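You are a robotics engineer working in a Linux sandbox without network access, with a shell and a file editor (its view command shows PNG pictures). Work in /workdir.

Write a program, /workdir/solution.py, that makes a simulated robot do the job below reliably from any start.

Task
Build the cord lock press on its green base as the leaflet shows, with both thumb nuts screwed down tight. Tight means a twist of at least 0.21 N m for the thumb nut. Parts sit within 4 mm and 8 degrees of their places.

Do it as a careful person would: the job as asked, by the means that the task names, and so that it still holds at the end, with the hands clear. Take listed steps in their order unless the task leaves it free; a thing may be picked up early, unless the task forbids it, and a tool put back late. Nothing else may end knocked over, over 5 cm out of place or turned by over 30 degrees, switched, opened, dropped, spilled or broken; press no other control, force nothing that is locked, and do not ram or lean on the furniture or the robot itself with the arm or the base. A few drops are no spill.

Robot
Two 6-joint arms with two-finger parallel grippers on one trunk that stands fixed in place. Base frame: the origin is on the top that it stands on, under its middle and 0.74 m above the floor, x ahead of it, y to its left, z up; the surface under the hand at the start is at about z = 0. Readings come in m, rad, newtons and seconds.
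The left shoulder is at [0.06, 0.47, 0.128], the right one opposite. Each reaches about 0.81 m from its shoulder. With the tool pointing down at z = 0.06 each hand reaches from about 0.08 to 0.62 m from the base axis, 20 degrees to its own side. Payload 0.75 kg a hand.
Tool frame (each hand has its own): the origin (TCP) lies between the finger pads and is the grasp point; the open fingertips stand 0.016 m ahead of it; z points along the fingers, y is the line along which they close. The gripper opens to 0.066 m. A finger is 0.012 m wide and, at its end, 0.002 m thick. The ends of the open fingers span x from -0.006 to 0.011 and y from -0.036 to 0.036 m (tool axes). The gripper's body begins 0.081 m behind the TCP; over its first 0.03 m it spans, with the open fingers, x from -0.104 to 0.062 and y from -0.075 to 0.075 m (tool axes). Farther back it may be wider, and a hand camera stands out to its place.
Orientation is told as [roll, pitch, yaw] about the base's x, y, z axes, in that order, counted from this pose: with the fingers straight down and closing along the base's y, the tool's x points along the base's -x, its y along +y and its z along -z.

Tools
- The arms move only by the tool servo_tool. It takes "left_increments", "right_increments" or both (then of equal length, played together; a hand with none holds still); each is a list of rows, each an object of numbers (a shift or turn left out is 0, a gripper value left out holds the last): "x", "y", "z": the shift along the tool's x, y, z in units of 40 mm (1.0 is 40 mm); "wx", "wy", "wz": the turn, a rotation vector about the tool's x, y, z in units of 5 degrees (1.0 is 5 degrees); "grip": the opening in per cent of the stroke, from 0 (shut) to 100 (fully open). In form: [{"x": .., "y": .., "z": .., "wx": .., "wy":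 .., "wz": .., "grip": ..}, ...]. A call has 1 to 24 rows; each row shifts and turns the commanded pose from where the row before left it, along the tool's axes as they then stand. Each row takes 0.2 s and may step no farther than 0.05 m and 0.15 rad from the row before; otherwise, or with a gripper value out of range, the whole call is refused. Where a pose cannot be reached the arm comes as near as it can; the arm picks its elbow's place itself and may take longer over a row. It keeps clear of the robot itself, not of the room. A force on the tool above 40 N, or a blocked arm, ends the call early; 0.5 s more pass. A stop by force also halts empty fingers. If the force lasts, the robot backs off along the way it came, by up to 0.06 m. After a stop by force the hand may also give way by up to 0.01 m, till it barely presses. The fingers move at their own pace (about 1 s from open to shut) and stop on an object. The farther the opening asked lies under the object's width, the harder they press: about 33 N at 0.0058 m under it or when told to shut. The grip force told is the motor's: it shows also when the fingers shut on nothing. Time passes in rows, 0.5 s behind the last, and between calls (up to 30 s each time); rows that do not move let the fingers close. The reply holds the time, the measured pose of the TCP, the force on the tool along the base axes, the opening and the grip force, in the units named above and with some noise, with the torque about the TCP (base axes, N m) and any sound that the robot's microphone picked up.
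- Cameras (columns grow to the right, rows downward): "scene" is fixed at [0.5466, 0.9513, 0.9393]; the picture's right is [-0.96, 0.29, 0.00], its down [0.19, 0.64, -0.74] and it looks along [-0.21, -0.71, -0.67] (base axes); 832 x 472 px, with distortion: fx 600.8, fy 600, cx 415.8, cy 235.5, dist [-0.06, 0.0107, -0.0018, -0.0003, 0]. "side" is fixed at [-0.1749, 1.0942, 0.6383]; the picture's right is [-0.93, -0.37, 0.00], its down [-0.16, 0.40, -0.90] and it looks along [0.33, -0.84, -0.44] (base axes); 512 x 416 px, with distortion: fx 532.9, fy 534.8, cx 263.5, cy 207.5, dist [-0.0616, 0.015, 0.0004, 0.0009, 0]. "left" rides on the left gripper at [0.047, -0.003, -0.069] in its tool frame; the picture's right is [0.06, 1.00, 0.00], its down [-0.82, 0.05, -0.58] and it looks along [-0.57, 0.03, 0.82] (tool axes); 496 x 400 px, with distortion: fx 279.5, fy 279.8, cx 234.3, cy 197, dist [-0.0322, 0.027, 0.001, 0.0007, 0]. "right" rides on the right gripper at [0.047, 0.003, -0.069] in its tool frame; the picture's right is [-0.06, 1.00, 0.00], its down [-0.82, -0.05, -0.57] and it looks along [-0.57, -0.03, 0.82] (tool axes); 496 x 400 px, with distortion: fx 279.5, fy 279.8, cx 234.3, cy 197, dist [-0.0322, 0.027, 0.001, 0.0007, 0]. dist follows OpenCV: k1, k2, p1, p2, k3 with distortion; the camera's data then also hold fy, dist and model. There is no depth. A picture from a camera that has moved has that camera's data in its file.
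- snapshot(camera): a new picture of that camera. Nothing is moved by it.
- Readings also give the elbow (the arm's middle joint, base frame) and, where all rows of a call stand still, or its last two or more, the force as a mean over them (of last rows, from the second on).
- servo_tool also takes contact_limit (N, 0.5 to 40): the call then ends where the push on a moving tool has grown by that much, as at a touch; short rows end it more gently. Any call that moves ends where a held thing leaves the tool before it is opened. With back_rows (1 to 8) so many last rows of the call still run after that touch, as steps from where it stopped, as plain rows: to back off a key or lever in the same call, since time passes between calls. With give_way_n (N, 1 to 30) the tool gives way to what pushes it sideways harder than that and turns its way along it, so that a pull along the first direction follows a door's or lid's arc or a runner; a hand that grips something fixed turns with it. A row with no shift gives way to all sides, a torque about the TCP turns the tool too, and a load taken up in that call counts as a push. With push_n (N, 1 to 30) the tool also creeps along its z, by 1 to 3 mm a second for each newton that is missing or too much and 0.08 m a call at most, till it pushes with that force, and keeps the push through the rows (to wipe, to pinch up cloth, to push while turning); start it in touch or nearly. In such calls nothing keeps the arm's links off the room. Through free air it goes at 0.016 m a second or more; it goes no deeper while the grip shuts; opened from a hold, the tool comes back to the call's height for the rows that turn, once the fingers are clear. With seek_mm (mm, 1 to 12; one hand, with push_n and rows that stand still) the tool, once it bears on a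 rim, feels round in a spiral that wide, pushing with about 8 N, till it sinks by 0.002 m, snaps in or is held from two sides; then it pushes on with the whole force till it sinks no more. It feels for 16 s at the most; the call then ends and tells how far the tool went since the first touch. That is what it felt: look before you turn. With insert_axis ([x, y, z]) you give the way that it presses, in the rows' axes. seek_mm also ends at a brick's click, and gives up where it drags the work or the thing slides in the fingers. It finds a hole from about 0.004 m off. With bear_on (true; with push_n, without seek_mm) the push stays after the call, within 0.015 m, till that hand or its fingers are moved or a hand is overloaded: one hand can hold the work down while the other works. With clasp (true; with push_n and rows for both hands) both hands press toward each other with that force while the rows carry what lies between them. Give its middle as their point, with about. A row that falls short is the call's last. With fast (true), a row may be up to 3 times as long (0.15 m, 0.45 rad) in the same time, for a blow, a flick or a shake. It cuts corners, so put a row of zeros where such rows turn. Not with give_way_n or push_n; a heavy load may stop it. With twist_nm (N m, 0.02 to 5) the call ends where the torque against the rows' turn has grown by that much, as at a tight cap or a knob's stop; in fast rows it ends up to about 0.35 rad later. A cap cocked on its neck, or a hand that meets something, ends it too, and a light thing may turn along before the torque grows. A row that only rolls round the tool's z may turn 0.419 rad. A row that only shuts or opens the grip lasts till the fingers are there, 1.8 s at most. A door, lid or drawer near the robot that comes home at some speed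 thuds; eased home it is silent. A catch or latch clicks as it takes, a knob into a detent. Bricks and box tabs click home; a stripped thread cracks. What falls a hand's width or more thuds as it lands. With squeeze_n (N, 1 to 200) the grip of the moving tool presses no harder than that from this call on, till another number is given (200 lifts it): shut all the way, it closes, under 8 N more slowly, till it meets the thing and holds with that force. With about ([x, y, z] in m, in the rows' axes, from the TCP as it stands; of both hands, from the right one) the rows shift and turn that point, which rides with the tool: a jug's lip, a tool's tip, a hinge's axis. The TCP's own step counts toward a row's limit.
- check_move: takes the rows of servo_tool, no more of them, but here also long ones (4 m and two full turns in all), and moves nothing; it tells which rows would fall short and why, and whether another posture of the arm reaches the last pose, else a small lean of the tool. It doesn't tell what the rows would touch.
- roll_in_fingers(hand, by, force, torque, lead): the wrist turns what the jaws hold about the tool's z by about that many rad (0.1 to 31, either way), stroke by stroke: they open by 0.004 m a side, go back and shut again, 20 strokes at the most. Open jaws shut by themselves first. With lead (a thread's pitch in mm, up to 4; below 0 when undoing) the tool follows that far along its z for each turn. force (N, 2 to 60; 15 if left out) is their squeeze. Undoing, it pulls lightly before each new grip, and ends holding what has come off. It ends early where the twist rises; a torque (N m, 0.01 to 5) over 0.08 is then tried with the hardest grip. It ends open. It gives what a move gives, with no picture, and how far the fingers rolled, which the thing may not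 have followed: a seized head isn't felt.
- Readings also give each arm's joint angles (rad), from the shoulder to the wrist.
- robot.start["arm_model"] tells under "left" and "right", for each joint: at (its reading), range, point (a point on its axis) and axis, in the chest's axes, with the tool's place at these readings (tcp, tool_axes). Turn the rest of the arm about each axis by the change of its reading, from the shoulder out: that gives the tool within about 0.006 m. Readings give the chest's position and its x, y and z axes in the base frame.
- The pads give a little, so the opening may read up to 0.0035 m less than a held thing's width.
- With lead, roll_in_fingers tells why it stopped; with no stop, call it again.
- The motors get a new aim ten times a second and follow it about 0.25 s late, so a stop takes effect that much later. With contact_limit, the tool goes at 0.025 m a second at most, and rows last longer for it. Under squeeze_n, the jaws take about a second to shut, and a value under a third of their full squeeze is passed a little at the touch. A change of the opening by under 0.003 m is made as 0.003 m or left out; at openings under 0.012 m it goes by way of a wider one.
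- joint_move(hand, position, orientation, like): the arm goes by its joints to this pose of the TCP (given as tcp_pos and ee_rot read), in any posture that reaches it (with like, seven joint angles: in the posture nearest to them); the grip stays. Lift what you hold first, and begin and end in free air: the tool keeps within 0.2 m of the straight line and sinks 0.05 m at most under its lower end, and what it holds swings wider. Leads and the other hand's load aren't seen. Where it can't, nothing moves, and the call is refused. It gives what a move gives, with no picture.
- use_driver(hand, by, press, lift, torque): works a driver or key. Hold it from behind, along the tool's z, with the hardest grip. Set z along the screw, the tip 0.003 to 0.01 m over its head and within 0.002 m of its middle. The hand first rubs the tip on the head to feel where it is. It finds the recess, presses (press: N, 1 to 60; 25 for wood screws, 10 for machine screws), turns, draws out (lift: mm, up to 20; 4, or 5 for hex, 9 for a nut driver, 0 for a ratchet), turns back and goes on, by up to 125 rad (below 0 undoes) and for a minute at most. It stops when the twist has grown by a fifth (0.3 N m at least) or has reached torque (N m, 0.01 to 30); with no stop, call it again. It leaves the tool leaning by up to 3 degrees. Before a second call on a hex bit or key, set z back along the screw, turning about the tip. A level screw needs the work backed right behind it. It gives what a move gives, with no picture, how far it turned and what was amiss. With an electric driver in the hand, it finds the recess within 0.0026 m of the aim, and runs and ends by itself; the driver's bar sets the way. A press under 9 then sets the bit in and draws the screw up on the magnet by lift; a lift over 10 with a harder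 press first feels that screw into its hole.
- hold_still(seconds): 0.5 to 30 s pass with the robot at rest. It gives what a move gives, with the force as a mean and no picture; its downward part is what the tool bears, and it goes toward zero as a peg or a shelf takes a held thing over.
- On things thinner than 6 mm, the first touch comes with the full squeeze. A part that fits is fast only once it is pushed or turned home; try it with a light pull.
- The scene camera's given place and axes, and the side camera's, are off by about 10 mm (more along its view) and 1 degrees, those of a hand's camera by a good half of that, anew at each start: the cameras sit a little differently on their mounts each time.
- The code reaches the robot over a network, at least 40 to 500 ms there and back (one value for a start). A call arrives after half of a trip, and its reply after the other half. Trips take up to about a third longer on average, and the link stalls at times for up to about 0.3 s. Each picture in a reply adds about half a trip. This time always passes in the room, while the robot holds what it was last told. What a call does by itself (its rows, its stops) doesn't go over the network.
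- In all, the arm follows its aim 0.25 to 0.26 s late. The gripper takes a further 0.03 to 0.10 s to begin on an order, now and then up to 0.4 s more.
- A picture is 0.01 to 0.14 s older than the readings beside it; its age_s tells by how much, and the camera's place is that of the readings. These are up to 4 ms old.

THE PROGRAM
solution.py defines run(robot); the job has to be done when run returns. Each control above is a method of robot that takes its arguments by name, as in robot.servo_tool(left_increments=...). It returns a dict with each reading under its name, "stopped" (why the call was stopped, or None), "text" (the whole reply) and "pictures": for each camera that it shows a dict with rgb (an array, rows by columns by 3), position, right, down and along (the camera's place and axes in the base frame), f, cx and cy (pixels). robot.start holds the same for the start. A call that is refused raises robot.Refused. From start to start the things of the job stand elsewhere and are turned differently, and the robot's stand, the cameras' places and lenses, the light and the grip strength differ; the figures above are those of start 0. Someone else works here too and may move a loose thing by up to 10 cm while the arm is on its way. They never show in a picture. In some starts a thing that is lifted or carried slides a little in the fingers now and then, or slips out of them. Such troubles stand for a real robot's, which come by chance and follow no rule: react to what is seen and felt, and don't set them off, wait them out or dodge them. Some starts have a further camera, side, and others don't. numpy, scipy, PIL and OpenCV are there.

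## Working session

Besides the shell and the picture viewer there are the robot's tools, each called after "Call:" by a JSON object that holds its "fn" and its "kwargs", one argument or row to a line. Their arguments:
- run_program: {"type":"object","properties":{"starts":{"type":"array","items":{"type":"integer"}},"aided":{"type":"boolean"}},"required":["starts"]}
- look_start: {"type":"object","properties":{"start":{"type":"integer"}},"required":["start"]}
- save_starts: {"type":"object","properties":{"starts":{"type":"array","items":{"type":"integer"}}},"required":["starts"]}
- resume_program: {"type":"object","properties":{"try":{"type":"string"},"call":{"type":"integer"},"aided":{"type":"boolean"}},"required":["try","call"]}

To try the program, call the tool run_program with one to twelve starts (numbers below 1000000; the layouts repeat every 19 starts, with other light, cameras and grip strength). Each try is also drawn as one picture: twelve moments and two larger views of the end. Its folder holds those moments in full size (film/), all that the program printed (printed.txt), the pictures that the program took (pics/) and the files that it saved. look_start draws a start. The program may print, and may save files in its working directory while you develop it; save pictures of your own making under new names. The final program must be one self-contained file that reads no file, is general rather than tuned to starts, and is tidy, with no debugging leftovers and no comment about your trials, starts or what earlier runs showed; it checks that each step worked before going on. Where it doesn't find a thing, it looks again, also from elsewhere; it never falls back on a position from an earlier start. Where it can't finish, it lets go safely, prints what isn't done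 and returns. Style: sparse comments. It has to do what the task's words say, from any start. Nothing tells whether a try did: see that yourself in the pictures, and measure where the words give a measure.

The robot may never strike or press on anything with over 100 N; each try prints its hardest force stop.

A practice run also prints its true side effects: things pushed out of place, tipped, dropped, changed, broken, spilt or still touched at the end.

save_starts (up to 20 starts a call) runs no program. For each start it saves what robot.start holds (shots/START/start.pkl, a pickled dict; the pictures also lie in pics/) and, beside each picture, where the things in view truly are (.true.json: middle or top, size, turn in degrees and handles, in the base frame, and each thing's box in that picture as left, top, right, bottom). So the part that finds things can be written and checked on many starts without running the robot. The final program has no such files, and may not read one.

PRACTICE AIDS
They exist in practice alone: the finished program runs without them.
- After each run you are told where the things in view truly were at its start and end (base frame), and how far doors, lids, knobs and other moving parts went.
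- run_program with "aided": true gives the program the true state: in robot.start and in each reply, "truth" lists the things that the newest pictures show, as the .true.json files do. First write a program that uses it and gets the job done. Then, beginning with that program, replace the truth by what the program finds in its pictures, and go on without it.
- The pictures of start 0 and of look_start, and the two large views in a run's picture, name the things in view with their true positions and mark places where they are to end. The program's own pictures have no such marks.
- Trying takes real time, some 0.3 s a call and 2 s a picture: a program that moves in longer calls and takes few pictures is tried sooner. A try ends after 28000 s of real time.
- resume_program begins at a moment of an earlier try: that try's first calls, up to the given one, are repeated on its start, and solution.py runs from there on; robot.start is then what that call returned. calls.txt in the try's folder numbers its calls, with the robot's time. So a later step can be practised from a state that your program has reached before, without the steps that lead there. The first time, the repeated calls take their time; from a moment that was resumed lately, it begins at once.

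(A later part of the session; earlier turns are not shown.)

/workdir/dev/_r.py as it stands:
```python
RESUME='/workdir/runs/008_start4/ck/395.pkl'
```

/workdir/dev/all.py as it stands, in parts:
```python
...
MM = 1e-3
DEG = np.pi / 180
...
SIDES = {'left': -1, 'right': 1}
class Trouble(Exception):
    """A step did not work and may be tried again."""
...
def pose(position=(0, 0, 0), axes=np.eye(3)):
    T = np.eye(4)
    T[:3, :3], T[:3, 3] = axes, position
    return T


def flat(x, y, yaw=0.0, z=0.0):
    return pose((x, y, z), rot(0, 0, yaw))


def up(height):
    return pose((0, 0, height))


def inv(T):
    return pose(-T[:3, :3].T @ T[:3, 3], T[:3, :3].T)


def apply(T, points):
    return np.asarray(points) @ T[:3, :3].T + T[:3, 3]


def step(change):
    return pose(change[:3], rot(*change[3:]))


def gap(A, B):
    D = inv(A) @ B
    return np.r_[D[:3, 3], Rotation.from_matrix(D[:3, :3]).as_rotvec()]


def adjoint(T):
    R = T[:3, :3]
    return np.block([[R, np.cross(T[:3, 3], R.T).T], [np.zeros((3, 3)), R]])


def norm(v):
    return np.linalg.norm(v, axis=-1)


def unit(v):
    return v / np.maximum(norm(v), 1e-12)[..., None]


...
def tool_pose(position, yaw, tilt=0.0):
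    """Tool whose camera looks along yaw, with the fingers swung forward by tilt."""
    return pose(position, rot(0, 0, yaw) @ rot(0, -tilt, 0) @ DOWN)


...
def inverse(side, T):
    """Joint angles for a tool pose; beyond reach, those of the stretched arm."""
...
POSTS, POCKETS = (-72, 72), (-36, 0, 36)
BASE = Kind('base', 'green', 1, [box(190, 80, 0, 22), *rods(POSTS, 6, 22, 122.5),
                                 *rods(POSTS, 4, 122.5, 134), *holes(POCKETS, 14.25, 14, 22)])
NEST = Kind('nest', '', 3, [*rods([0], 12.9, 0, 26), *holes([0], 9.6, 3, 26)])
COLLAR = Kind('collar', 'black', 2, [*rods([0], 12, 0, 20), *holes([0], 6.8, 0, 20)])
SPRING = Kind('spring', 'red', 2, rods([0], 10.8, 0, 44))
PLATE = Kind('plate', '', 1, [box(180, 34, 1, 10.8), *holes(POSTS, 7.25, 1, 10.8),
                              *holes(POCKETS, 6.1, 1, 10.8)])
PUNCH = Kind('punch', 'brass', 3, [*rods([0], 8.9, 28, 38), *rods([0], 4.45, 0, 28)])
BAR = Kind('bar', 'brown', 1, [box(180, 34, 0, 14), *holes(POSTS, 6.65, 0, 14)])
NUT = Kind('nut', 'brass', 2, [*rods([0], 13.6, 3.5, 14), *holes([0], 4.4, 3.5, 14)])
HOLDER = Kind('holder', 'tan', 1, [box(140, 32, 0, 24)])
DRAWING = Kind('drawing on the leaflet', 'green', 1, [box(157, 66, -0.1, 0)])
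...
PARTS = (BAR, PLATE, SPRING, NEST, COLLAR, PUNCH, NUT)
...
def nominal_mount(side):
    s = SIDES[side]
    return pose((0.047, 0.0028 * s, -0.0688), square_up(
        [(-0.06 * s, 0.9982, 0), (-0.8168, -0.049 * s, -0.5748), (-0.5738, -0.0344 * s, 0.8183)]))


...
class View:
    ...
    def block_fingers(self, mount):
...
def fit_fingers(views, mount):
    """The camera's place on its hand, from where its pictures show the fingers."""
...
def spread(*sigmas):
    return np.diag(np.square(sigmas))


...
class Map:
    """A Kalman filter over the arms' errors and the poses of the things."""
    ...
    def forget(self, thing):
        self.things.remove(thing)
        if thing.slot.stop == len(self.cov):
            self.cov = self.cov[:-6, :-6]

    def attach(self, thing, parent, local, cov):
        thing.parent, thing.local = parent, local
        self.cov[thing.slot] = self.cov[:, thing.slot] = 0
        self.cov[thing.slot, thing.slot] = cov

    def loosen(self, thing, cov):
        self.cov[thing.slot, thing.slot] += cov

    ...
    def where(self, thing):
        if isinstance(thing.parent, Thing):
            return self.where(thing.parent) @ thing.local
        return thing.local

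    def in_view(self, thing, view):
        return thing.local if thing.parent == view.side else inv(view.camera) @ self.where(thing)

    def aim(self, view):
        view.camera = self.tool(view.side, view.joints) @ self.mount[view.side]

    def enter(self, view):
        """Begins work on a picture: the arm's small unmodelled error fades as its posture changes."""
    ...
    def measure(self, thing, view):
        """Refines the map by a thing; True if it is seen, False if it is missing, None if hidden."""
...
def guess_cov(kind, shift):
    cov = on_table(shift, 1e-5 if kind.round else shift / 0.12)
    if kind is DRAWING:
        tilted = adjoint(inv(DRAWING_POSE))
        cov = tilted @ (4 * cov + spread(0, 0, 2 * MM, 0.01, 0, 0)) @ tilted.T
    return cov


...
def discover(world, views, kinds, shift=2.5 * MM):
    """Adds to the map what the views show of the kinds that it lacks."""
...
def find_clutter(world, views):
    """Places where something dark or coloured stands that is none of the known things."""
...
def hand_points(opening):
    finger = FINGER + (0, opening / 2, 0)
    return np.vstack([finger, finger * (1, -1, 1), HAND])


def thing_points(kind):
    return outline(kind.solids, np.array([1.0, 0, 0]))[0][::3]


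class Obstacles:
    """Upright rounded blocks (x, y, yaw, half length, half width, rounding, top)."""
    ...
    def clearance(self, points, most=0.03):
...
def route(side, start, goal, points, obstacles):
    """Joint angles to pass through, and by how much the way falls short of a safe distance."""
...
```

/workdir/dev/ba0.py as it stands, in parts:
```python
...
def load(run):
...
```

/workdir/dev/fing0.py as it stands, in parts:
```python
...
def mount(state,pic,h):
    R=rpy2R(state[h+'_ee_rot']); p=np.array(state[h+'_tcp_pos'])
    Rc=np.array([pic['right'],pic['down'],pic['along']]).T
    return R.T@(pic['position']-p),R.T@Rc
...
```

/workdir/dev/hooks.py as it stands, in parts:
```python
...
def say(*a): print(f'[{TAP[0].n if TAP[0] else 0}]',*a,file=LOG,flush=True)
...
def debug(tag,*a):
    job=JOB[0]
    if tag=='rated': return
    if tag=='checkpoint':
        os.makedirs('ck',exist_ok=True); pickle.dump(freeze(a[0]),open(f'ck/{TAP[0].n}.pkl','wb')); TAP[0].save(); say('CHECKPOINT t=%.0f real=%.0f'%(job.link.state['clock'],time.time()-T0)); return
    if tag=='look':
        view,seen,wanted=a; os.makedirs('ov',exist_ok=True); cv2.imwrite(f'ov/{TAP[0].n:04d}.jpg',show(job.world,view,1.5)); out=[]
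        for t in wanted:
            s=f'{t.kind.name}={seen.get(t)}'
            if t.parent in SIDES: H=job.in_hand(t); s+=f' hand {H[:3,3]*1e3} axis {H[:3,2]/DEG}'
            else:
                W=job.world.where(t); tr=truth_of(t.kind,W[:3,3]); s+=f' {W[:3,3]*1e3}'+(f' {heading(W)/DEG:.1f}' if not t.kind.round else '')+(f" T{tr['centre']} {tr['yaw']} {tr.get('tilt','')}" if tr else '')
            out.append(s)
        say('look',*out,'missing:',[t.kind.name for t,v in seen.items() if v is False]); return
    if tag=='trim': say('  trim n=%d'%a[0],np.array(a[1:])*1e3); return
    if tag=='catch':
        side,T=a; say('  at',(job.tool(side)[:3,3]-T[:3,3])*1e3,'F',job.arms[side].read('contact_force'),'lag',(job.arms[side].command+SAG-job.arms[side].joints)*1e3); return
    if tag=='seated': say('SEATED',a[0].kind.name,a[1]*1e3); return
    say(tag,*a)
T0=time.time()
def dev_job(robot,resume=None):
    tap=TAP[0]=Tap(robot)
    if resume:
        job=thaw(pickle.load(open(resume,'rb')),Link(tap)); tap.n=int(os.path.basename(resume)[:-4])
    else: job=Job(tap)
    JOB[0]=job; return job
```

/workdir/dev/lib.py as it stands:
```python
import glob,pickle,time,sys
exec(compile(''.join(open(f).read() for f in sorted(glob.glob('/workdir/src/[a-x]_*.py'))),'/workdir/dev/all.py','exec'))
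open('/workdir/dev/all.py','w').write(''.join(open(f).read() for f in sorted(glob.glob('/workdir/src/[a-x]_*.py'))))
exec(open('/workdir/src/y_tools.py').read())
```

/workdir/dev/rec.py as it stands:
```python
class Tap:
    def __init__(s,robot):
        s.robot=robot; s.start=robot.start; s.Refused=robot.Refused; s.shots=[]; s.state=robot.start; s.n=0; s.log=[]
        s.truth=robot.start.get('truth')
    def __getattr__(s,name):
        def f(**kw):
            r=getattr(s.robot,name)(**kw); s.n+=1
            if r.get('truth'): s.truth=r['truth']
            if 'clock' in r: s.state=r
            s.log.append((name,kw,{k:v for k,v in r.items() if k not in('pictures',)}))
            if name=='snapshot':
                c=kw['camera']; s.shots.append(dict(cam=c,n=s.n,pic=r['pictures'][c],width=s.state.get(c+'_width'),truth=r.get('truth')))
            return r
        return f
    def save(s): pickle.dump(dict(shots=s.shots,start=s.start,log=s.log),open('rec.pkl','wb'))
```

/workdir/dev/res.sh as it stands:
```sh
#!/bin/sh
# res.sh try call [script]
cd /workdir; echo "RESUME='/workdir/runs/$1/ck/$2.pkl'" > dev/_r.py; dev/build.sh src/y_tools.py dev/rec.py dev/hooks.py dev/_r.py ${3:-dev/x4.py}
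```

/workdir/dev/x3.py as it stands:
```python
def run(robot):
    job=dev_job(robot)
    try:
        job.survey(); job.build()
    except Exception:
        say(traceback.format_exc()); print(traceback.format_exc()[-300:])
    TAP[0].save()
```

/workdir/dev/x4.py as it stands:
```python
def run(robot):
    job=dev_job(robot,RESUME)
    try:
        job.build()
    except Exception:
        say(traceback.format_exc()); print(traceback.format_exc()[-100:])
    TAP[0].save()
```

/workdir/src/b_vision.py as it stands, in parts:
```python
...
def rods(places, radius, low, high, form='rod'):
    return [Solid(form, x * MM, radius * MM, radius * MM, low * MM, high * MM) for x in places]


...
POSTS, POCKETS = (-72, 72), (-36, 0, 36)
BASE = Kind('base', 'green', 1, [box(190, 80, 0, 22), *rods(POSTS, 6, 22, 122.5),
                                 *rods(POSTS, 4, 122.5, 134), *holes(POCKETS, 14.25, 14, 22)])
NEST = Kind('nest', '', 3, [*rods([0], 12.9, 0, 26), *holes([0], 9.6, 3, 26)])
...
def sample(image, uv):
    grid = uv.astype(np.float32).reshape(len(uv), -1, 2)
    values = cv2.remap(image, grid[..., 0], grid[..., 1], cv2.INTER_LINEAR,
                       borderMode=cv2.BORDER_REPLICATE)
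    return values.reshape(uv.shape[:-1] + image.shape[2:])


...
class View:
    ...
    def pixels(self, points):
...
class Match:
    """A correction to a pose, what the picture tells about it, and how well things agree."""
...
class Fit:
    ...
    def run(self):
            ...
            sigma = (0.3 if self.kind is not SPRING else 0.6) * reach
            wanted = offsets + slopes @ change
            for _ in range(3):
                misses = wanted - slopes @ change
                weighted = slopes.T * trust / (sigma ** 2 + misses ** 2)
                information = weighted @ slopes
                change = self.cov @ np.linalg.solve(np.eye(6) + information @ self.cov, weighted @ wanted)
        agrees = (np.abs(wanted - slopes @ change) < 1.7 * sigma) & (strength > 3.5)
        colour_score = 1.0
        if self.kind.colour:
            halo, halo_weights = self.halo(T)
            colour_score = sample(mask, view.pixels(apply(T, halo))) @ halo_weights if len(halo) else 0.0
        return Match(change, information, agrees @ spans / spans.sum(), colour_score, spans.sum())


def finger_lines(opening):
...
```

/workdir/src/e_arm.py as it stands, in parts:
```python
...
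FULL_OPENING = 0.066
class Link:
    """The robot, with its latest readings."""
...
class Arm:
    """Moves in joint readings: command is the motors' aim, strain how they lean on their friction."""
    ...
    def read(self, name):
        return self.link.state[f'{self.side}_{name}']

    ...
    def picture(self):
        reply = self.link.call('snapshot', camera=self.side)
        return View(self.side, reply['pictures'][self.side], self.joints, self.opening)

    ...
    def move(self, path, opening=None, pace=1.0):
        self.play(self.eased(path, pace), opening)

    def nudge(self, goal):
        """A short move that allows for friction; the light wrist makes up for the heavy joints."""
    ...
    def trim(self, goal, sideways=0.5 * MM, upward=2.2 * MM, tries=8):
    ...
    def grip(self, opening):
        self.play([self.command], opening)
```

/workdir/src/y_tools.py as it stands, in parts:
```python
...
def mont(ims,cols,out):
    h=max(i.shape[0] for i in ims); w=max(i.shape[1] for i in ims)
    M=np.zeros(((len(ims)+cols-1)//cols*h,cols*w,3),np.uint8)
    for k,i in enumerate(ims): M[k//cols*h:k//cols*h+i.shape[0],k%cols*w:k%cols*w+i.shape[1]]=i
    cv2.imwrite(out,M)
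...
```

View /workdir/dev/v.png

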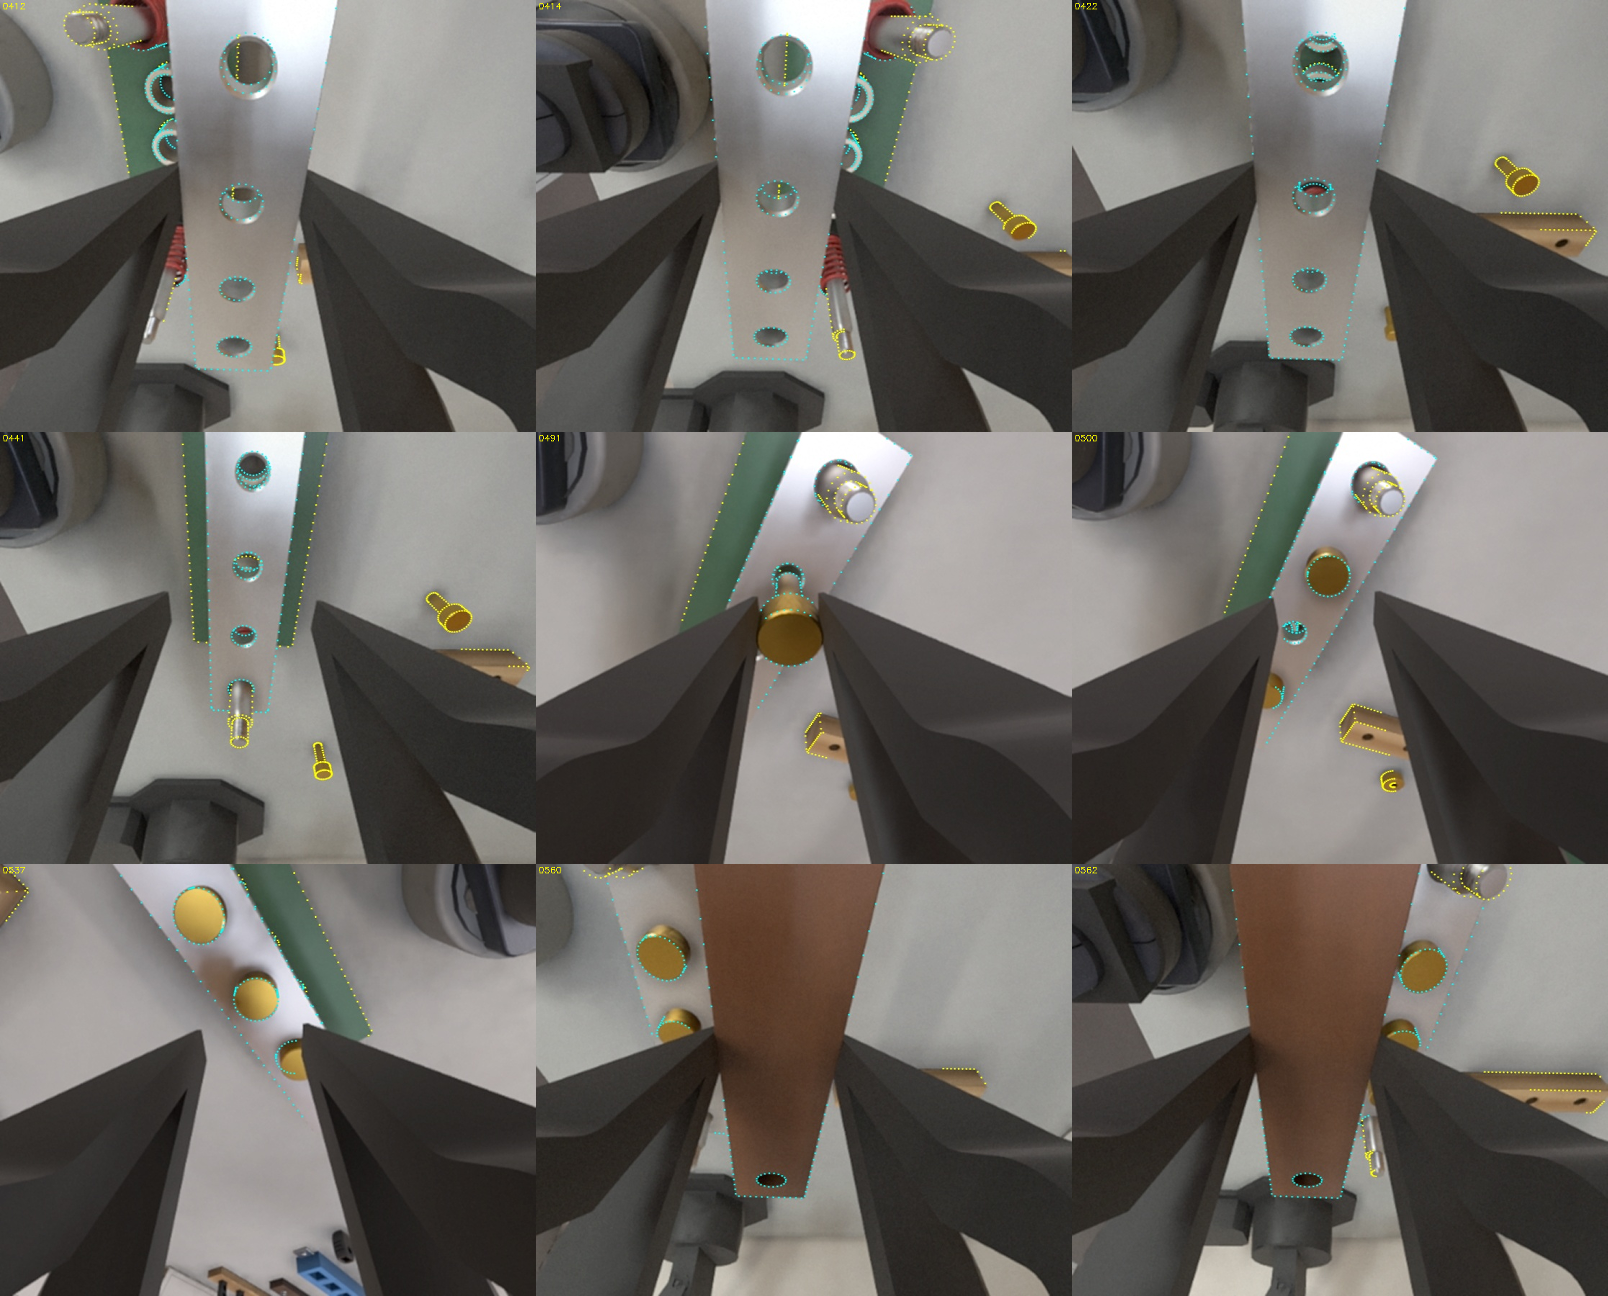

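```bash
cd /workdir/dev; export OMP_NUM_THREADS=1; cat > e9.py <<'E'
from lib import *
d=pickle.load(open('../runs/009_start4/rec.pkl','rb')); S={s['n']:s['pic']['rgb'] for s in d['shots']}
def crop(n,x,y,w=60,k=7): return cv2.resize(S[n][max(y-w//2,0):y+w//2,x-w//2:x+w//2,::-1],None,fx=k,fy=k,interpolation=cv2.INTER_CUBIC)
mont([crop(491,287,55,80,5),crop(414,362,40,80,5),crop(441,222,265,80,5),crop(414,285,305,80,5),crop(412,92,40,80,5),crop(412,232,62,80,5),crop(562,278,265,80,5),crop(491,290,355,80,5)],4,'v.png')
E
python e9.py
```

```text
(no output)
```

View /workdir/dev/v.png

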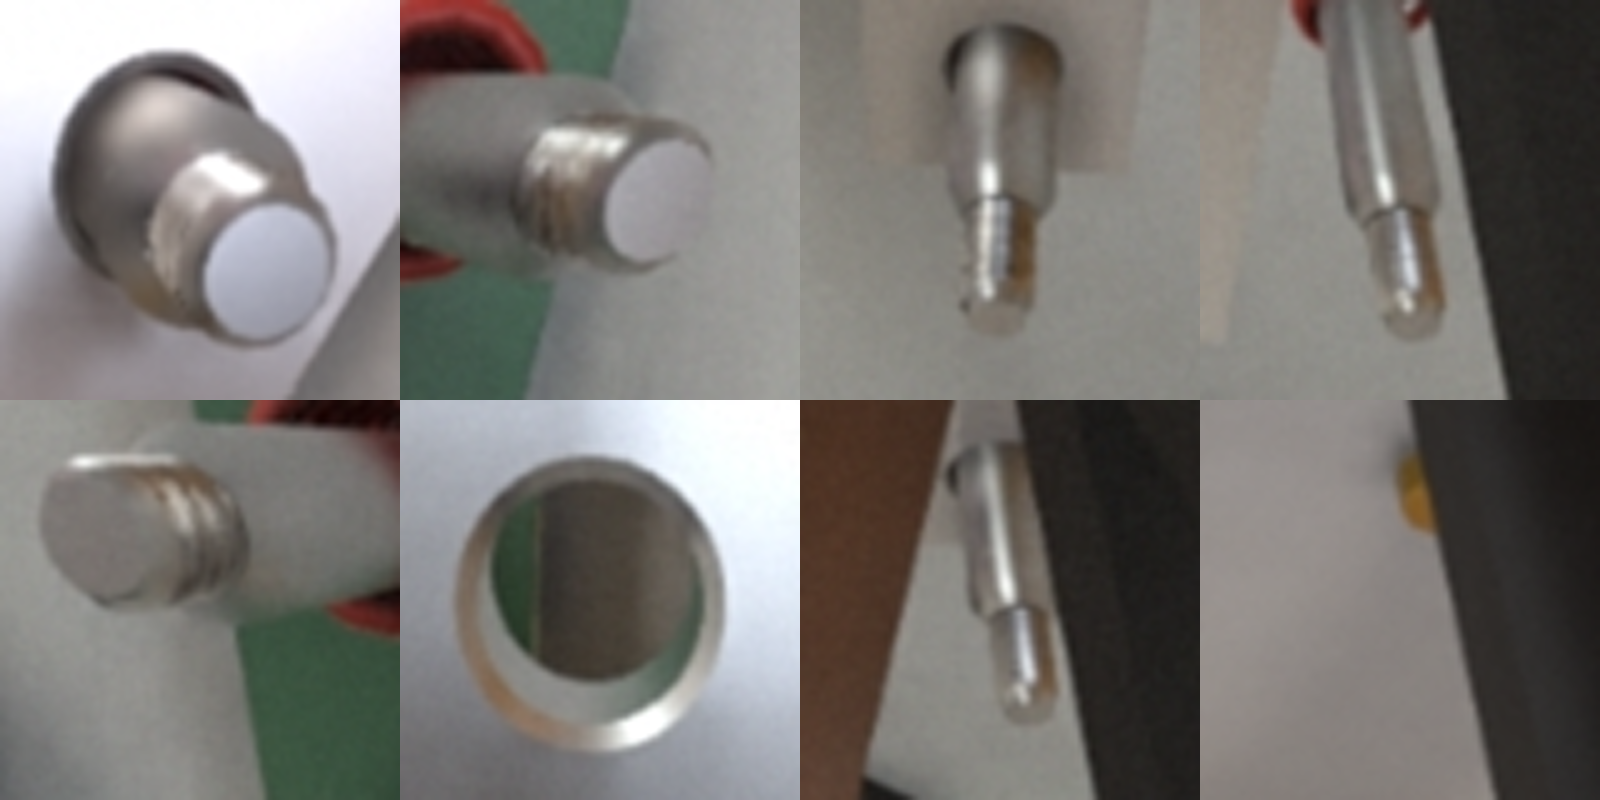

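```bash
cd /workdir; export OMP_NUM_THREADS=1; python - <<'E'
s=open('src/b_vision.py').read()
s=s.replace("""*rods(POSTS, 6, 22, 122.5),
                                 *rods(POSTS, 4, 122.5, 134)""","""*rods(POSTS, 6, 22, 120.5),
                                 *rods(POSTS, 4, 120.5, 133.5)""")
old=s[s.index("        colour_score = 1.0\n"):s.index("        return Match(")]
new='''        colour_score = 1.0
        if self.kind.colour:
            halo, halo_weights = self.halo(T)
            colour_score -= halo_weights[halo_weights > 0].sum()
            if len(halo):
                colour_score += sample(mask, view.pixels(apply(T, halo))) @ halo_weights
'''
s=s.replace(old,new)
open('src/b_vision.py','w').write(s)
E
dev/res.sh 009_start4 537; tail -3 runs/009_start4/calls.txt;  head -3 runs/009_start4/calls.txt
```

```text
560 754.3 s snapshot
561 756.5 s servo_tool
562 756.7 s snapshot
1 3.0 s servo_tool
2 4.5 s servo_tool
3 4.7 s snapshot
```

Call:
{"fn": "resume_program", "kwargs": {
  "try": "009_start4",
  "call": 537,
  "aided": true
}}

```text
start 4: the program ran to its end; ended at 731 s after 3 calls; force stops 0; side effects: none; picture: runs/010_start4/film.png
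truly, at the start (base frame, m): press base middle [0.14, -0.04, 0.067], turned -93.0 degrees; press nest middle [0.383, -0.096, 0.013], turned 90.0 degrees; brass punch middle [0.222, -0.296, 0.019], turned -95.0 degrees; press nest middle [0.163, 0.224, 0.013], turned -156.0 degrees; brass punch middle [0.289, -0.102, 0.019], turned -29.0 degrees; press nest middle [0.389, -0.043, 0.013], turned 42.0 degrees; brass punch middle [0.459, -0.189, 0.019], turned -12.0 degrees; stop collar middle [0.26, 0.192, 0.01], turned 174.0 degrees; return spring middle [0.469, 0.204, 0.023], turned -154.0 degrees; stop collar middle [0.294, -0.023, 0.01], turned -167.0 degrees; return spring middle [0.429, -0.147, 0.023], turned -173.0 degrees; punch plate middle [0.329, 0.101, 0.006], turned -81.0 degrees; palm bar middle [0.483, 0.079, 0.007], turned -87.0 degrees; thumb nut middle [0.456, -0.082, 0.007], turned 115.0 degrees; thumb nut middle [0.341, -0.247, 0.007], turned 94.0 degrees; punch holder middle [0.31, -0.17, 0.012], turned 0.0 degrees
truly, at the end (base frame, m): press base middle [0.14, -0.04, 0.067], turned -93.0 degrees; press nest middle [0.142, -0.004, 0.028], turned -93.0 degrees; brass punch middle [0.138, -0.076, 0.089], turned 171.0 degrees; press nest middle [0.14, -0.04, 0.028], turned 81.0 degrees; press nest middle [0.138, -0.075, 0.028], turned -25.0 degrees; brass punch middle [0.141, -0.003, 0.089], turned 106.0 degrees; return spring middle [0.145, 0.033, 0.064], turned -160.0 degrees; stop collar middle [0.144, 0.032, 0.032], turned -143.0 degrees; punch plate middle [0.14, -0.039, 0.092], turned -93.0 degrees; palm bar middle [0.43, 0.1, 0.007], turned -88.0 degrees; thumb nut middle [0.456, -0.082, 0.007], turned 115.0 degrees; thumb nut middle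 [0.341, -0.247, 0.007], turned 94.0 degrees; press leaflet middle [0.631, -0.054, 0.133], turned -90.0 degrees; large plunger middle [0.49, 0.343, 0.023], turned -90.0 degrees; large plunger middle [0.49, 0.389, 0.023], turned -90.0 degrees; punch holder middle [0.31, -0.17, 0.012], turned 0.0 degrees
ise Trouble(f'the {kind.name} is not where it was')
<run_path>.Trouble: the bar is not where it was
```

```bash
cd /workdir; cut -c1-200 runs/010_start4/log.txt
```

```text
[537] CHECKPOINT t=724 real=205
[537] plan left bar [0.48 0.08] 0.0 10.0 0.0
[537] route right 1 0.0
[538] route left 1 0.0
[540] look bar=False [483.71  77.96  -0.03] -87.0 T[0.43, 0.1, 0.007] -88.0 0 missing: ['bar', 'holder']
[540] Traceback (most recent call last):
  File "solution.py", line 1520, in run
    job.build()
    ~~~~~~~~~^^
  File "solution.py", line 1396, in build
    self.pick(side, thing, yaw, tilt)
    ~~~~~~~~~^^^^^^^^^^^^^^^^^^^^^^^^
  File "solution.py", line 1322, in pick
    raise Trouble(f'the {kind.name} is not where it was')
<run_path>.Trouble: the bar is not where it was
```

```bash
cd /workdir; export OMP_NUM_THREADS=1; cat > src/g_job.py <<'E'
# ---------------------------------------------------------------- the job

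SURVEY = [(0.30, 0.16, 0.28, 0, 0), (0.37, 0.10, 0.24, -20, 5), (0.36, 0.22, 0.26, -70, -5),
          (0.25, 0.13, 0.25, -95, 0), (0.22, 0.12, 0.25, -140, -10), (0.17, 0.16, 0.27, -25, -10),
          (0.20, 0.31, 0.28, -75, -10), (0.22, 0.34, 0.27, 20, -10), (0.37, 0.33, 0.26, 5, 0),
          (0.33, 0.44, 0.27, -55, 0)]
REST = (0.27, 0.45, 0.27, 0, 0)
TIP_HEIGHT = {NEST: 12, COLLAR: 7, SPRING: 14, PLATE: 2, PUNCH: 29.5, BAR: 3, NUT: 4}
DROPS = {COLLAR: (0, 0.007, 0.014, 0.021), PUNCH: (0.003,)}
YAWS = np.arange(-180, 180, 15) * DEG
TILTS = np.array([-10, 0, 10, 20, 30]) * DEG
HOVER = 45 * MM
POST_TOP = 134 * MM


@dataclass(eq=False)
class Seat:
    """Where a part belongs on the base, and the height at which its foot enters."""
    kind: Kind
    x: float
    z: float
    entry: float
    part: Thing = None


def seats_in_order():
    plan = [(NEST, POCKETS, 14, 22), (COLLAR, POSTS, 22, 134), (SPRING, POSTS, 42, 134),
            (PLATE, [0], 87, 134), (PUNCH, POCKETS, 70, 98), (BAR, [0], 108, 134), (NUT, POSTS, 122, 134)]
    return [Seat(kind, x * MM, z * MM, entry * MM) for kind, places, z, entry in plan for x in places]


def outlook(side, x, y, z, yaw, tilt):
    s = -SIDES[side]
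    return tool_pose((x, s * y, z), s * yaw * DEG, tilt * DEG)


def grasp(kind, yaw, tilt):
    """The tool's pose on a part that stands upright."""
    height = MM * (TIP_HEIGHT[kind] + 5 * np.cos(tilt) + 5.5 * abs(np.sin(tilt)))
    return tool_pose((0, 0, height), yaw, tilt) @ pose((-2 * MM * (tilt != 0), 0, -11.5 * MM))


def width(kind):
    return 2 * kind.body.ry


def turns(kind):
    return YAWS if kind.round else (0, np.pi)


def best(options):
    return max(options, key=lambda option: option[0], default=(-1.0,))


class Job:
    def __init__(self, robot):
        self.link = Link(robot)
        self.arms = {side: Arm(self.link, side) for side in SIDES}
        self.world = Map()
        self.seats = seats_in_order()
        self.clutter = np.zeros((0, 2))
        self.away = set(SIDES)

    def all_of(self, kind):
        return [thing for thing in self.world.things if thing.kind is kind]

    @property
    def base(self):
        return self.all_of(BASE)[0]

    def held(self, side):
        return next((thing for thing in self.world.things if thing.parent == side), None)

    def obstacles(self, without=None):
        return Obstacles(self.world, self.clutter, without)

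    # ---- moving

    def tool(self, side):
        return self.world.tool(side, self.arms[side].joints)

    def in_hand(self, thing):
        return self.world.mount[thing.parent] @ thing.local

    def travel(self, side, T, opening=None):
        for other in self.away - {side}:
            self.travel_alone(other, outlook(other, *REST))
        self.away = {side}
        self.travel_alone(side, T, opening)

    def travel_alone(self, side, T, opening=None):
        arm, load, offsets = self.arms[side], self.held(side), self.world.offsets[side]
        points = hand_points(max(arm.opening, opening or 0))
        if load:
            points = np.vstack([points, apply(self.in_hand(load), thing_points(load.kind))])
        path, short = route(side, arm.joints + offsets, self.world.joints(side, T) + offsets,
                            points, self.obstacles())
        debug('route', side, len(path), short)
        arm.move([q - offsets for q in path], opening, pace=0.7 if load else 1.0)

    def reach(self, side, T, **tolerances):
        self.arms[side].trim(self.world.joints(side, T), **tolerances)

    def slide(self, side, T, stride=20 * MM):
        """Goes straight to a pose nearby in short moves, each set right by the readings."""
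        start = self.tool(side)
        change = gap(start, T)
        count = int(norm(change[:3]) / stride) + 1
        for n in range(1, count + 1):
            self.arms[side].nudge(self.world.joints(side, start @ step(change * n / count)))

    def rise(self, side, height):
        self.slide(side, up(height) @ self.tool(side), 25 * MM)

    def lower(self, side, T, stride=10 * MM):
        """Goes down the upright line to a pose; tells how far above it the tool came to rest."""
        def left():
            return self.tool(side)[2, 3] - T[2, 3]

        for height in np.linspace(left(), 0, max(int(left() / stride), 0) + 2)[1:]:
            for _ in range(4):
                self.arms[side].nudge(self.world.joints(side, up(height) @ T))
                if left() < height + 2.5 * MM:
                    break
            debug('catch', side, up(height) @ T)
            if left() > height + 4 * MM:
                break
        return left()

    # ---- looking

    def look(self, side, *wanted):
        """Takes a picture and refines the map by it; tells of each wanted thing if it is there."""
        world, view = self.world, self.arms[side].picture()
        world.enter(view)
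        load, seen = self.held(side), {}
        if load:
            seen[load] = self.follow(load, view, self.slip_cov(load), 100)
        for thing in wanted:
            if thing not in seen:
                seen[thing] = self.follow(thing, view, self.push_cov(thing), 36)
        for thing in world.things:
            if thing not in seen and thing.parent not in SIDES and world.in_view(thing, view)[2, 3] < 0.33:
                seen[thing] = self.follow(thing, view, self.push_cov(thing) / 9)
        debug('look', view, seen, wanted)
        return [seen[thing] for thing in wanted]

    def follow(self, thing, view, drift, at_most=0):
        """Measures a thing that may have shifted a little or, failing that, a good deal."""
        self.world.loosen(thing, drift)
        seen = self.world.measure(thing, view)
        if seen is False and at_most:
            self.world.loosen(thing, at_most * drift)
            seen = self.world.measure(thing, view)
            if not seen:
                self.world.loosen(thing, -at_most * drift)
        return seen

    def slip_cov(self, thing):
        by_tool = adjoint(inv(self.in_hand(thing)) @ up(10 * MM))
        return by_tool @ spread(0.5 * MM, 0.1 * MM, 0.5 * MM, 0.003, 0.015, 0.003) @ by_tool.T

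    @staticmethod
    def push_cov(thing):
        if thing.kind is DRAWING:
            return np.zeros((6, 6))
        shift = 0.15 * MM if thing.parent else 1.0 * MM
        return spread(shift, shift, 0, 0, 0, 0 if thing.kind.round else shift / 0.1)

    def tour(self, first=False):
        """Pictures of the whole table from both hands."""
        views = []
        for side, arm in self.arms.items():
            for n, place in enumerate(SURVEY):
                self.travel(side, outlook(side, *place), 0.03 if first and n == 3 else FULL_OPENING)
                views.append(arm.picture())
            if first:
                self.world.mount[side] = fit_fingers(views[-len(SURVEY):], nominal_mount(side))
        return views

    def survey(self, first=False):
        world, views = self.world, self.tour(first)
        for view in views:
            world.aim(view)
            view.block_fingers(world.mount[view.side])
        for thing in [thing for thing in world.things if thing.parent is None]:
            if thing.kind not in (BASE, DRAWING):
                world.forget(thing)
        for kinds, shift in (([BASE], 8 * MM), (PARTS + (HOLDER, DRAWING), 2.5 * MM)):
            discover(world, views, kinds, shift)
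            for view in views:
                world.enter(view)
                for thing in world.things:
                    world.measure(thing, view)
        self.clutter = find_clutter(world, views)

    # ---- planning

    def ease(self, side, T, height, points, obstacles):
        """How well the hand can work at a pose and up to a height above it; below 0 it cannot."""
        joints = np.array([inverse(side, up(h) @ T) for h in (0, height)])
        room = min(map(joint_room, joints))
        if room < 0 or np.abs(joints[0] - joints[1]).max() > 1.5:
            return -1.0
        clear = obstacles.clearance(apply(T, points))
        if clear < 2 * MM:
            return -1.0 + 10 * max(clear, -0.02)
        clear = (clear + obstacles.clearance(apply(up(8 * MM) @ T, points))) / 2
        return min(clear / 0.012, 1.0) * min(0.5 + room / 0.5, 1.0) + clear

    def best_pick(self, side, kind, T, tilt, obstacles):
        """The ease and the tool's pose on a part that stands at T."""
        points = hand_points(width(kind) + 14 * MM)
        grasps = [grasp(kind, yaw, tilt) for yaw in turns(kind)]
        return best((self.ease(side, T @ hold, HOVER, points, obstacles), hold) for hold in grasps)

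    def seat_pose(self, seat):
        if seat.kind is PUNCH:
            return self.world.where(self.all_of(PLATE)[0]) @ pose((seat.x, 0, -17.2 * MM))
        return self.world.where(self.base) @ pose((seat.x, 0, seat.z))

    def best_place(self, side, seat, hold):
        """The ease and the turn of a part on its seat, and how far above the seat it is let go."""
        obstacles, points = self.obstacles(), hand_points(width(seat.kind) + 8 * MM)
        options = []
        for yaw in turns(seat.kind):
            T = self.seat_pose(seat) @ flat(0, 0, yaw) @ hold
            outward = -unit(T[:2, 0]) @ self.world.where(self.base)[:2, 0] * np.sign(seat.x)
            for drop in DROPS.get(seat.kind, (0,)):
                score = self.ease(side, up(drop) @ T, seat.entry - seat.z + 8 * MM - drop, points, obstacles)
                options.append((score - 15 * drop - 0.12 * outward, yaw, drop))
        return best(options)

    def best_spot(self, side, thing, hold, takers=()):
        """A free place on the table to put a part down, from where a taker can get it."""
        kind, obstacles = thing.kind, self.obstacles(thing)
        here = (self.tool(side) if thing.parent else thing.local)[:2, 3]
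        points, body = hand_points(width(kind) + 10 * MM), thing_points(kind)
        spots = [flat(x, y, yaw) for x in np.arange(0.14, 0.46, 0.025) for y in np.arange(-0.3, 0.31, 0.025)
                 for yaw in ([0] if kind.round else YAWS[:12:2])]
        options = []
        for T in sorted(spots, key=lambda T: norm(T[:2, 3] - here)):
            room = obstacles.clearance(apply(T, body), 0.04)
            if room < 0.02 or len(options) > 25:
                continue
            score, yaw = best((self.ease(side, T @ flat(0, 0, yaw) @ hold, HOVER, points, obstacles), yaw)
                              for yaw in turns(kind)[::2 if kind.round else 1])
            if takers and score > 0.3:
                score = min(score, max(self.best_pick(hand, kind, T, tilt, obstacles)[0] for hand, tilt in takers))
            if score > 0.3:
                options.append((score + 10 * room - norm(T[:2, 3] - here), T @ flat(0, 0, yaw)))
        return best(options)

    def advance(self, kind):
        """Fits a part of a kind or, if no one hand can, puts it where one can."""
        loose = [thing for thing in self.all_of(kind) if thing.parent is None]
        if not loose or not self.all_of(BASE):
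            raise Trouble(f'no {kind.name if self.all_of(BASE) else BASE.name} was found')
        direct, picks, places = [], [], []
        for side in SIDES:
            for tilt in TILTS:
                placing, seat = best((self.best_place(side, seat, grasp(kind, 0, tilt))[0], seat)
                                     for seat in self.seats if seat.kind is kind and not seat.part)
                placing -= 2 * (kind is NUT and tilt != 0)
                places.append((placing - 0.4 * abs(tilt), side, tilt))
                for thing in loose:
                    picking, hold = self.best_pick(side, kind, thing.local, tilt, self.obstacles(thing))
                    picks.append((picking - 0.4 * abs(tilt), side, thing, hold))
                    if min(picking, placing) > 0.2:
                        score = min(picking, placing) + 0.3 * (picking + placing) - 0.4 * abs(tilt)
                        direct.append((score, side, thing, hold, seat))
        if direct:
            _, side, thing, hold, seat = best(direct)
            self.pick(side, thing, hold)
            self.place(side, thing, seat)
        elif min(best(picks)[0], best(places)[0]) > 0:
            _, side, thing, hold = best(picks)
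            self.pick(side, thing, hold)
            self.put_down(side, thing, [best(places)[1:]])
        else:
            raise Trouble(f'no hand can bring a {kind.name} to its place')

    # ---- handling

    def pick(self, side, thing, hold):
        arm, kind = self.arms[side], thing.kind
        debug('pick', side, kind.name, thing.local[:2, 3], hold[:3, 2])

        def at(height):
            return up(height) @ thing.local @ hold

        self.travel(side, at(HOVER), width(kind) + 14 * MM)
        if not all(self.look(side, thing)):
            raise Trouble(f'the {kind.name} is not where it was')
        clear = kind.height - TIP_HEIGHT[kind] * MM + 6 * MM
        self.slide(side, at(clear))
        self.reach(side, at(clear), sideways=1.2 * MM, upward=3 * MM)
        self.slide(side, at(0), 12 * MM)
        if not all(self.look(side, thing)):
            raise Trouble(f'the {kind.name} is not between the fingers')
        self.reach(side, at(0), sideways=0.8 * MM, upward=1.5 * MM, tries=5)
        before = inv(self.tool(side)) @ thing.local
        arm.grip(0.0)
        debug('gripped', arm.opening, arm.read('finger_force'))
        if abs(arm.opening + 1.5 * MM - width(kind)) > 3.5 * MM:
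            raise Trouble(f'the fingers did not close on the {kind.name}')
        before[1, 3] *= 0.3
        self.world.attach(thing, side, inv(self.world.mount[side]) @ before,
                          spread(MM, MM, 0.3 * MM, 0.01, 0.01, 0.01))
        self.rise(side, HOVER)
        if not all(self.look(side, thing)):
            raise Trouble(f'the {kind.name} did not come up with the hand')

    def put_down(self, side, thing, takers=()):
        kind, arm = thing.kind, self.arms[side]
        score, *spot = self.best_spot(side, thing, inv(self.in_hand(thing)), takers)
        if not spot:
            raise Trouble(f'there is no room to put the {kind.name} down')
        debug('spot', score, spot[0][:2, 3])

        def at(height):
            return up(height) @ spot[0] @ inv(self.in_hand(thing))

        self.travel(side, at(HOVER))
        self.look(side, thing)
        self.slide(side, at(8 * MM))
        self.lower(side, at(-2 * MM), 6 * MM)
        arm.grip(width(kind) + 12 * MM)
        self.world.attach(thing, None, spot[0], guess_cov(kind, 1.5 * MM))
        self.rise(side, HOVER)
        if not all(self.look(side, thing)):
            raise Trouble(f'the {kind.name} does not stand where it was put')

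    def sight_base(self, side, thing, above, anchors):
        """Looks past the held part at what it is to go on."""
        ahead = unit(above[:3, 0] * (-1, -1, 0))
        aside = np.cross((0, 0, 1), ahead)
        shifts = [(-60, 0)] if thing.kind.round else [(-30, 45), (-30, -45)]
        seen = []
        for along, across in shifts:
            self.travel(side, pose(MM * (along * ahead + across * aside)) @ above)
            seen.append(all(self.look(side, thing, *anchors)))
        if not any(seen):
            raise Trouble('the base is not where it was')

    def place(self, side, thing, seat):
        arm, kind = self.arms[side], thing.kind
        score, yaw, drop = self.best_place(side, seat, inv(self.in_hand(thing)))
        debug('place', seat.x, score, yaw, drop)
        anchors = [self.base] + (self.all_of(PLATE) if kind is PUNCH else [])

        def at(z):
            return up(z - seat.z) @ self.seat_pose(seat) @ flat(0, 0, yaw) @ inv(self.in_hand(thing))

        self.sight_base(side, thing, at(POST_TOP + 15 * MM), anchors)
        self.travel(side, at(seat.entry + 20 * MM))
        for _ in range(3):
            self.slide(side, at(seat.entry + 6 * MM))
            self.reach(side, at(seat.entry + 6 * MM), sideways=1 * MM)
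            self.look(side, thing, *(anchors if kind.round else ()))
            self.reach(side, at(seat.entry + 4 * MM))
            if kind is NUT:
                debug('checkpoint', self)
                raise KeyError('nut')
            inside = max(seat.entry - 22 * MM, seat.z + drop)
            if self.lower(side, at(inside)) < 4 * MM and self.lower(side, at(seat.z + drop), 18 * MM) < 4 * MM:
                break
        else:
            raise Trouble(f'the {kind.name} does not go in')
        resting = pose((seat.x, 0, seat.z)) @ flat(0, 0, yaw)
        arm.grip(width(kind) + 10 * MM)
        self.world.attach(thing, self.base, resting,
                          spread(0.7 * MM, 0.7 * MM, 1.5 * MM, 0.01, 0.01, 1e-5 if kind.round else 0.01))
        seen = self.look(side, thing)
        self.rise(side, max(HOVER, seat.entry - seat.z))
        seen += self.look(side, thing, self.base)[:1]
        debug('seated', thing, gap(resting, thing.local))
        self.world.attach(thing, self.base, resting,
                          spread(0.6 * MM, 0.6 * MM, 0.4 * MM, 0.003, 0.003, 1e-5 if kind.round else 0.008))
        seat.part = thing

    def recover(self):
        for side in list(self.away):
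            arm, load = self.arms[side], self.held(side)
            if load and arm.opening < width(load.kind) - 8 * MM:
                self.world.forget(load)
                load = None
            if not load and self.tool(side)[2, 3] < 0.2:
                arm.grip(min(arm.opening + 10 * MM, FULL_OPENING))
            self.rise(side, np.clip(0.2 - self.tool(side)[2, 3], 0, 0.12))
            if load:
                self.put_down(side, load)
        self.survey()

    def build(self):
        for _ in range(30):
            seat = next((seat for seat in self.seats if not seat.part), None)
            if seat is None:
                return
            debug('checkpoint', self)
            try:
                self.advance(seat.kind)
            except Trouble as trouble:
                debug('trouble', trouble)
                self.recover()
E
python - <<'E'
s=open('/workdir/dev/hooks.py').read()
s=s.replace("    if tag=='trim'","    if tag=='trouble':\n        say('TROUBLE',a[0]); TROUBLES.append(1)\n        if len(TROUBLES)>MAXT: raise KeyError('too many')\n        return\n    if tag=='trim'")
s=s.replace("T0=time.time()\n","T0=time.time(); TROUBLES=[]; MAXT=3\n")
open('/workdir/dev/hooks.py','w').write(s)
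s=open('/workdir/dev/x3.py').read().replace('job.survey()','job.survey(True)')
open('/workdir/dev/x3.py','w').write(s)
E
dev/res.sh 009_start4 537
```

```text
(no output)
```

Call:
{"fn": "resume_program", "kwargs": {
  "try": "009_start4",
  "call": 537,
  "aided": true
}}

```text
start 4: the program ran to its end; ended at 724 s after 0 calls; force stops 0; side effects: none; picture: runs/011_start4/film.png
truly, at the start (base frame, m): press base middle [0.14, -0.04, 0.067], turned -93.0 degrees; press nest middle [0.383, -0.096, 0.013], turned 90.0 degrees; brass punch middle [0.222, -0.296, 0.019], turned -95.0 degrees; press nest middle [0.163, 0.224, 0.013], turned -156.0 degrees; brass punch middle [0.289, -0.102, 0.019], turned -29.0 degrees; press nest middle [0.389, -0.043, 0.013], turned 42.0 degrees; brass punch middle [0.459, -0.189, 0.019], turned -12.0 degrees; stop collar middle [0.26, 0.192, 0.01], turned 174.0 degrees; return spring middle [0.469, 0.204, 0.023], turned -154.0 degrees; stop collar middle [0.294, -0.023, 0.01], turned -167.0 degrees; return spring middle [0.429, -0.147, 0.023], turned -173.0 degrees; punch plate middle [0.329, 0.101, 0.006], turned -81.0 degrees; palm bar middle [0.483, 0.079, 0.007], turned -87.0 degrees; thumb nut middle [0.456, -0.082, 0.007], turned 115.0 degrees; thumb nut middle [0.341, -0.247, 0.007], turned 94.0 degrees; punch holder middle [0.31, -0.17, 0.012], turned 0.0 degrees
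truly, at the end (base frame, m): press base middle [0.14, -0.04, 0.067], turned -93.0 degrees; press nest middle [0.142, -0.004, 0.028], turned -93.0 degrees; brass punch middle [0.138, -0.076, 0.089], turned 171.0 degrees; press nest middle [0.14, -0.04, 0.028], turned 81.0 degrees; brass punch middle [0.139, -0.04, 0.089], turned -150.0 degrees; press nest middle [0.138, -0.075, 0.028], turned -25.0 degrees; brass punch middle [0.141, -0.003, 0.089], turned 106.0 degrees; stop collar middle [0.136, -0.112, 0.032], turned -137.0 degrees; stop collar middle [0.144, 0.032, 0.032], turned -143.0 degrees; punch plate middle [0.14, -0.039, 0.092], turned -93.0 degrees; palm bar middle [0.483, 0.079, 0.007], turned -87.0 degrees; thumb nut middle [0.456, -0.082, 0.007], turned 115.0 degrees; thumb nut middle [0.341, -0.247, 0.007], turned 94.0 degrees; large housing middle [0.26, 0.49, 0.018], turned -85.0 degrees; large housing middle [0.245, 0.405, 0.018], turned -106.0 degrees; punch holder middle [0.31, -0.17, 0.012], turned 0.0 degrees
                                  ^^^^^^^^^^
AttributeError: 'Seat' object has no attribute 'entry'
```

```bash
cd /workdir; cut -c1-200 runs/011_start4/log.txt | grep -v 'route .* 0.0$'
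```

```text
[537] CHECKPOINT t=724 real=1
[537] Traceback (most recent call last):
  File "solution.py", line 1619, in run
    job.build()
    ~~~~~~~~~^^
  File "solution.py", line 1490, in build
    self.advance(seat.kind)
    ~~~~~~~~~~~~^^^^^^^^^^^
  File "solution.py", line 1350, in advance
    placing, seat = best((self.best_place(side, seat, grasp(kind, 0, tilt))[0], seat)
                    ~~~~^^^^^^^^^^^^^^^^^^^^^^^^^^^^^^^^^^^^^^^^^^^^^^^^^^^^^^^^^^^^^
                         for seat in self.seats if seat.kind is kind and not seat.part)
                         ^^^^^^^^^^^^^^^^^^^^^^^^^^^^^^^^^^^^^^^^^^^^^^^^^^^^^^^^^^^^^^
  File "solution.py", line 1140, in best
    return max(options, key=lambda option: option[0], default=(-1.0,))
  File "solution.py", line 1350, in <genexpr>
    placing, seat = best((self.best_place(side, seat, grasp(kind, 0, tilt))[0], seat)
                          ~~~~~~~~~~~~~~~^^^^^^^^^^^^^^^^^^^^^^^^^^^^^^^^^^
  File "solution.py", line 1318, in best_place
    score = self.ease(side, up(drop) @ T, seat.entry - seat.z + 8 * MM - drop, points, obstacles)
                                          ^^^^^^^^^^
AttributeError: 'Seat' object has no attribute 'entry'
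```

```bash
cd /workdir; python - <<'E'
s=open('/workdir/dev/hooks.py').read()
s=s.replace("tap.n=int(os.path.basename(resume)[:-4])","""tap.n=int(os.path.basename(resume)[:-4])
        fresh=Job(tap)
        for a,b in zip(fresh.seats,job.seats): a.part=b.part
        job.seats=fresh.seats
        for k,v in fresh.__dict__.items(): job.__dict__.setdefault(k,v)
        for side in SIDES:
            for k,v in fresh.arms[side].__dict__.items(): job.arms[side].__dict__.setdefault(k,v)""")
open('/workdir/dev/hooks.py','w').write(s)
E
dev/res.sh 009_start4 537
```

```text
(no output)
```

Call:
{"fn": "resume_program", "kwargs": {
  "try": "009_start4",
  "call": 537,
  "aided": true
}}

```text
start 4: the program ran to its end; ended at 897 s after 116 calls; force stops 0; side effects: pr nut1 is still touched; picture: runs/012_start4/film.png
truly, at the start (base frame, m): press base middle [0.14, -0.04, 0.067], turned -93.0 degrees; press nest middle [0.383, -0.096, 0.013], turned 90.0 degrees; brass punch middle [0.222, -0.296, 0.019], turned -95.0 degrees; press nest middle [0.163, 0.224, 0.013], turned -156.0 degrees; brass punch middle [0.289, -0.102, 0.019], turned -29.0 degrees; press nest middle [0.389, -0.043, 0.013], turned 42.0 degrees; brass punch middle [0.459, -0.189, 0.019], turned -12.0 degrees; stop collar middle [0.26, 0.192, 0.01], turned 174.0 degrees; return spring middle [0.469, 0.204, 0.023], turned -154.0 degrees; stop collar middle [0.294, -0.023, 0.01], turned -167.0 degrees; return spring middle [0.429, -0.147, 0.023], turned -173.0 degrees; punch plate middle [0.329, 0.101, 0.006], turned -81.0 degrees; palm bar middle [0.483, 0.079, 0.007], turned -87.0 degrees; thumb nut middle [0.456, -0.082, 0.007], turned 115.0 degrees; thumb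 nut middle [0.341, -0.247, 0.007], turned 94.0 degrees; punch holder middle [0.31, -0.17, 0.012], turned 0.0 degrees
truly, at the end (base frame, m): press base middle [0.14, -0.04, 0.067], turned -93.0 degrees; press nest middle [0.142, -0.004, 0.028], turned -93.0 degrees; brass punch middle [0.138, -0.076, 0.089], turned 171.0 degrees; press nest middle [0.14, -0.04, 0.028], turned 81.0 degrees; press nest middle [0.138, -0.075, 0.028], turned -25.0 degrees; stop collar middle [0.136, -0.112, 0.032], turned -137.0 degrees; stop collar middle [0.144, 0.032, 0.032], turned -143.0 degrees; return spring middle [0.138, -0.112, 0.064], turned -56.0 degrees; punch plate middle [0.14, -0.039, 0.092], turned -93.0 degrees; palm bar middle [0.14, -0.04, 0.115], turned -93.0 degrees; thumb nut middle [0.137, -0.112, 0.144], turned 22.0 degrees; thumb nut middle [0.341, -0.247, 0.007], turned 94.0 degrees; punch holder middle [0.31, -0.17, 0.012], turned 0.0 degrees; large housing middle [0.26, 0.49, 0.018], turned -85.0 degrees; large housing middle [0.245, 0.405, 0.018], turned -106.0 degrees; large housing middle [0.27, 0.335, 0.018], turned -82.0 degrees
^^^^^^^^^^^^^^^
  File "solution.py", line 1452, in place
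    raise KeyError('nut')
KeyError: 'nut'
```

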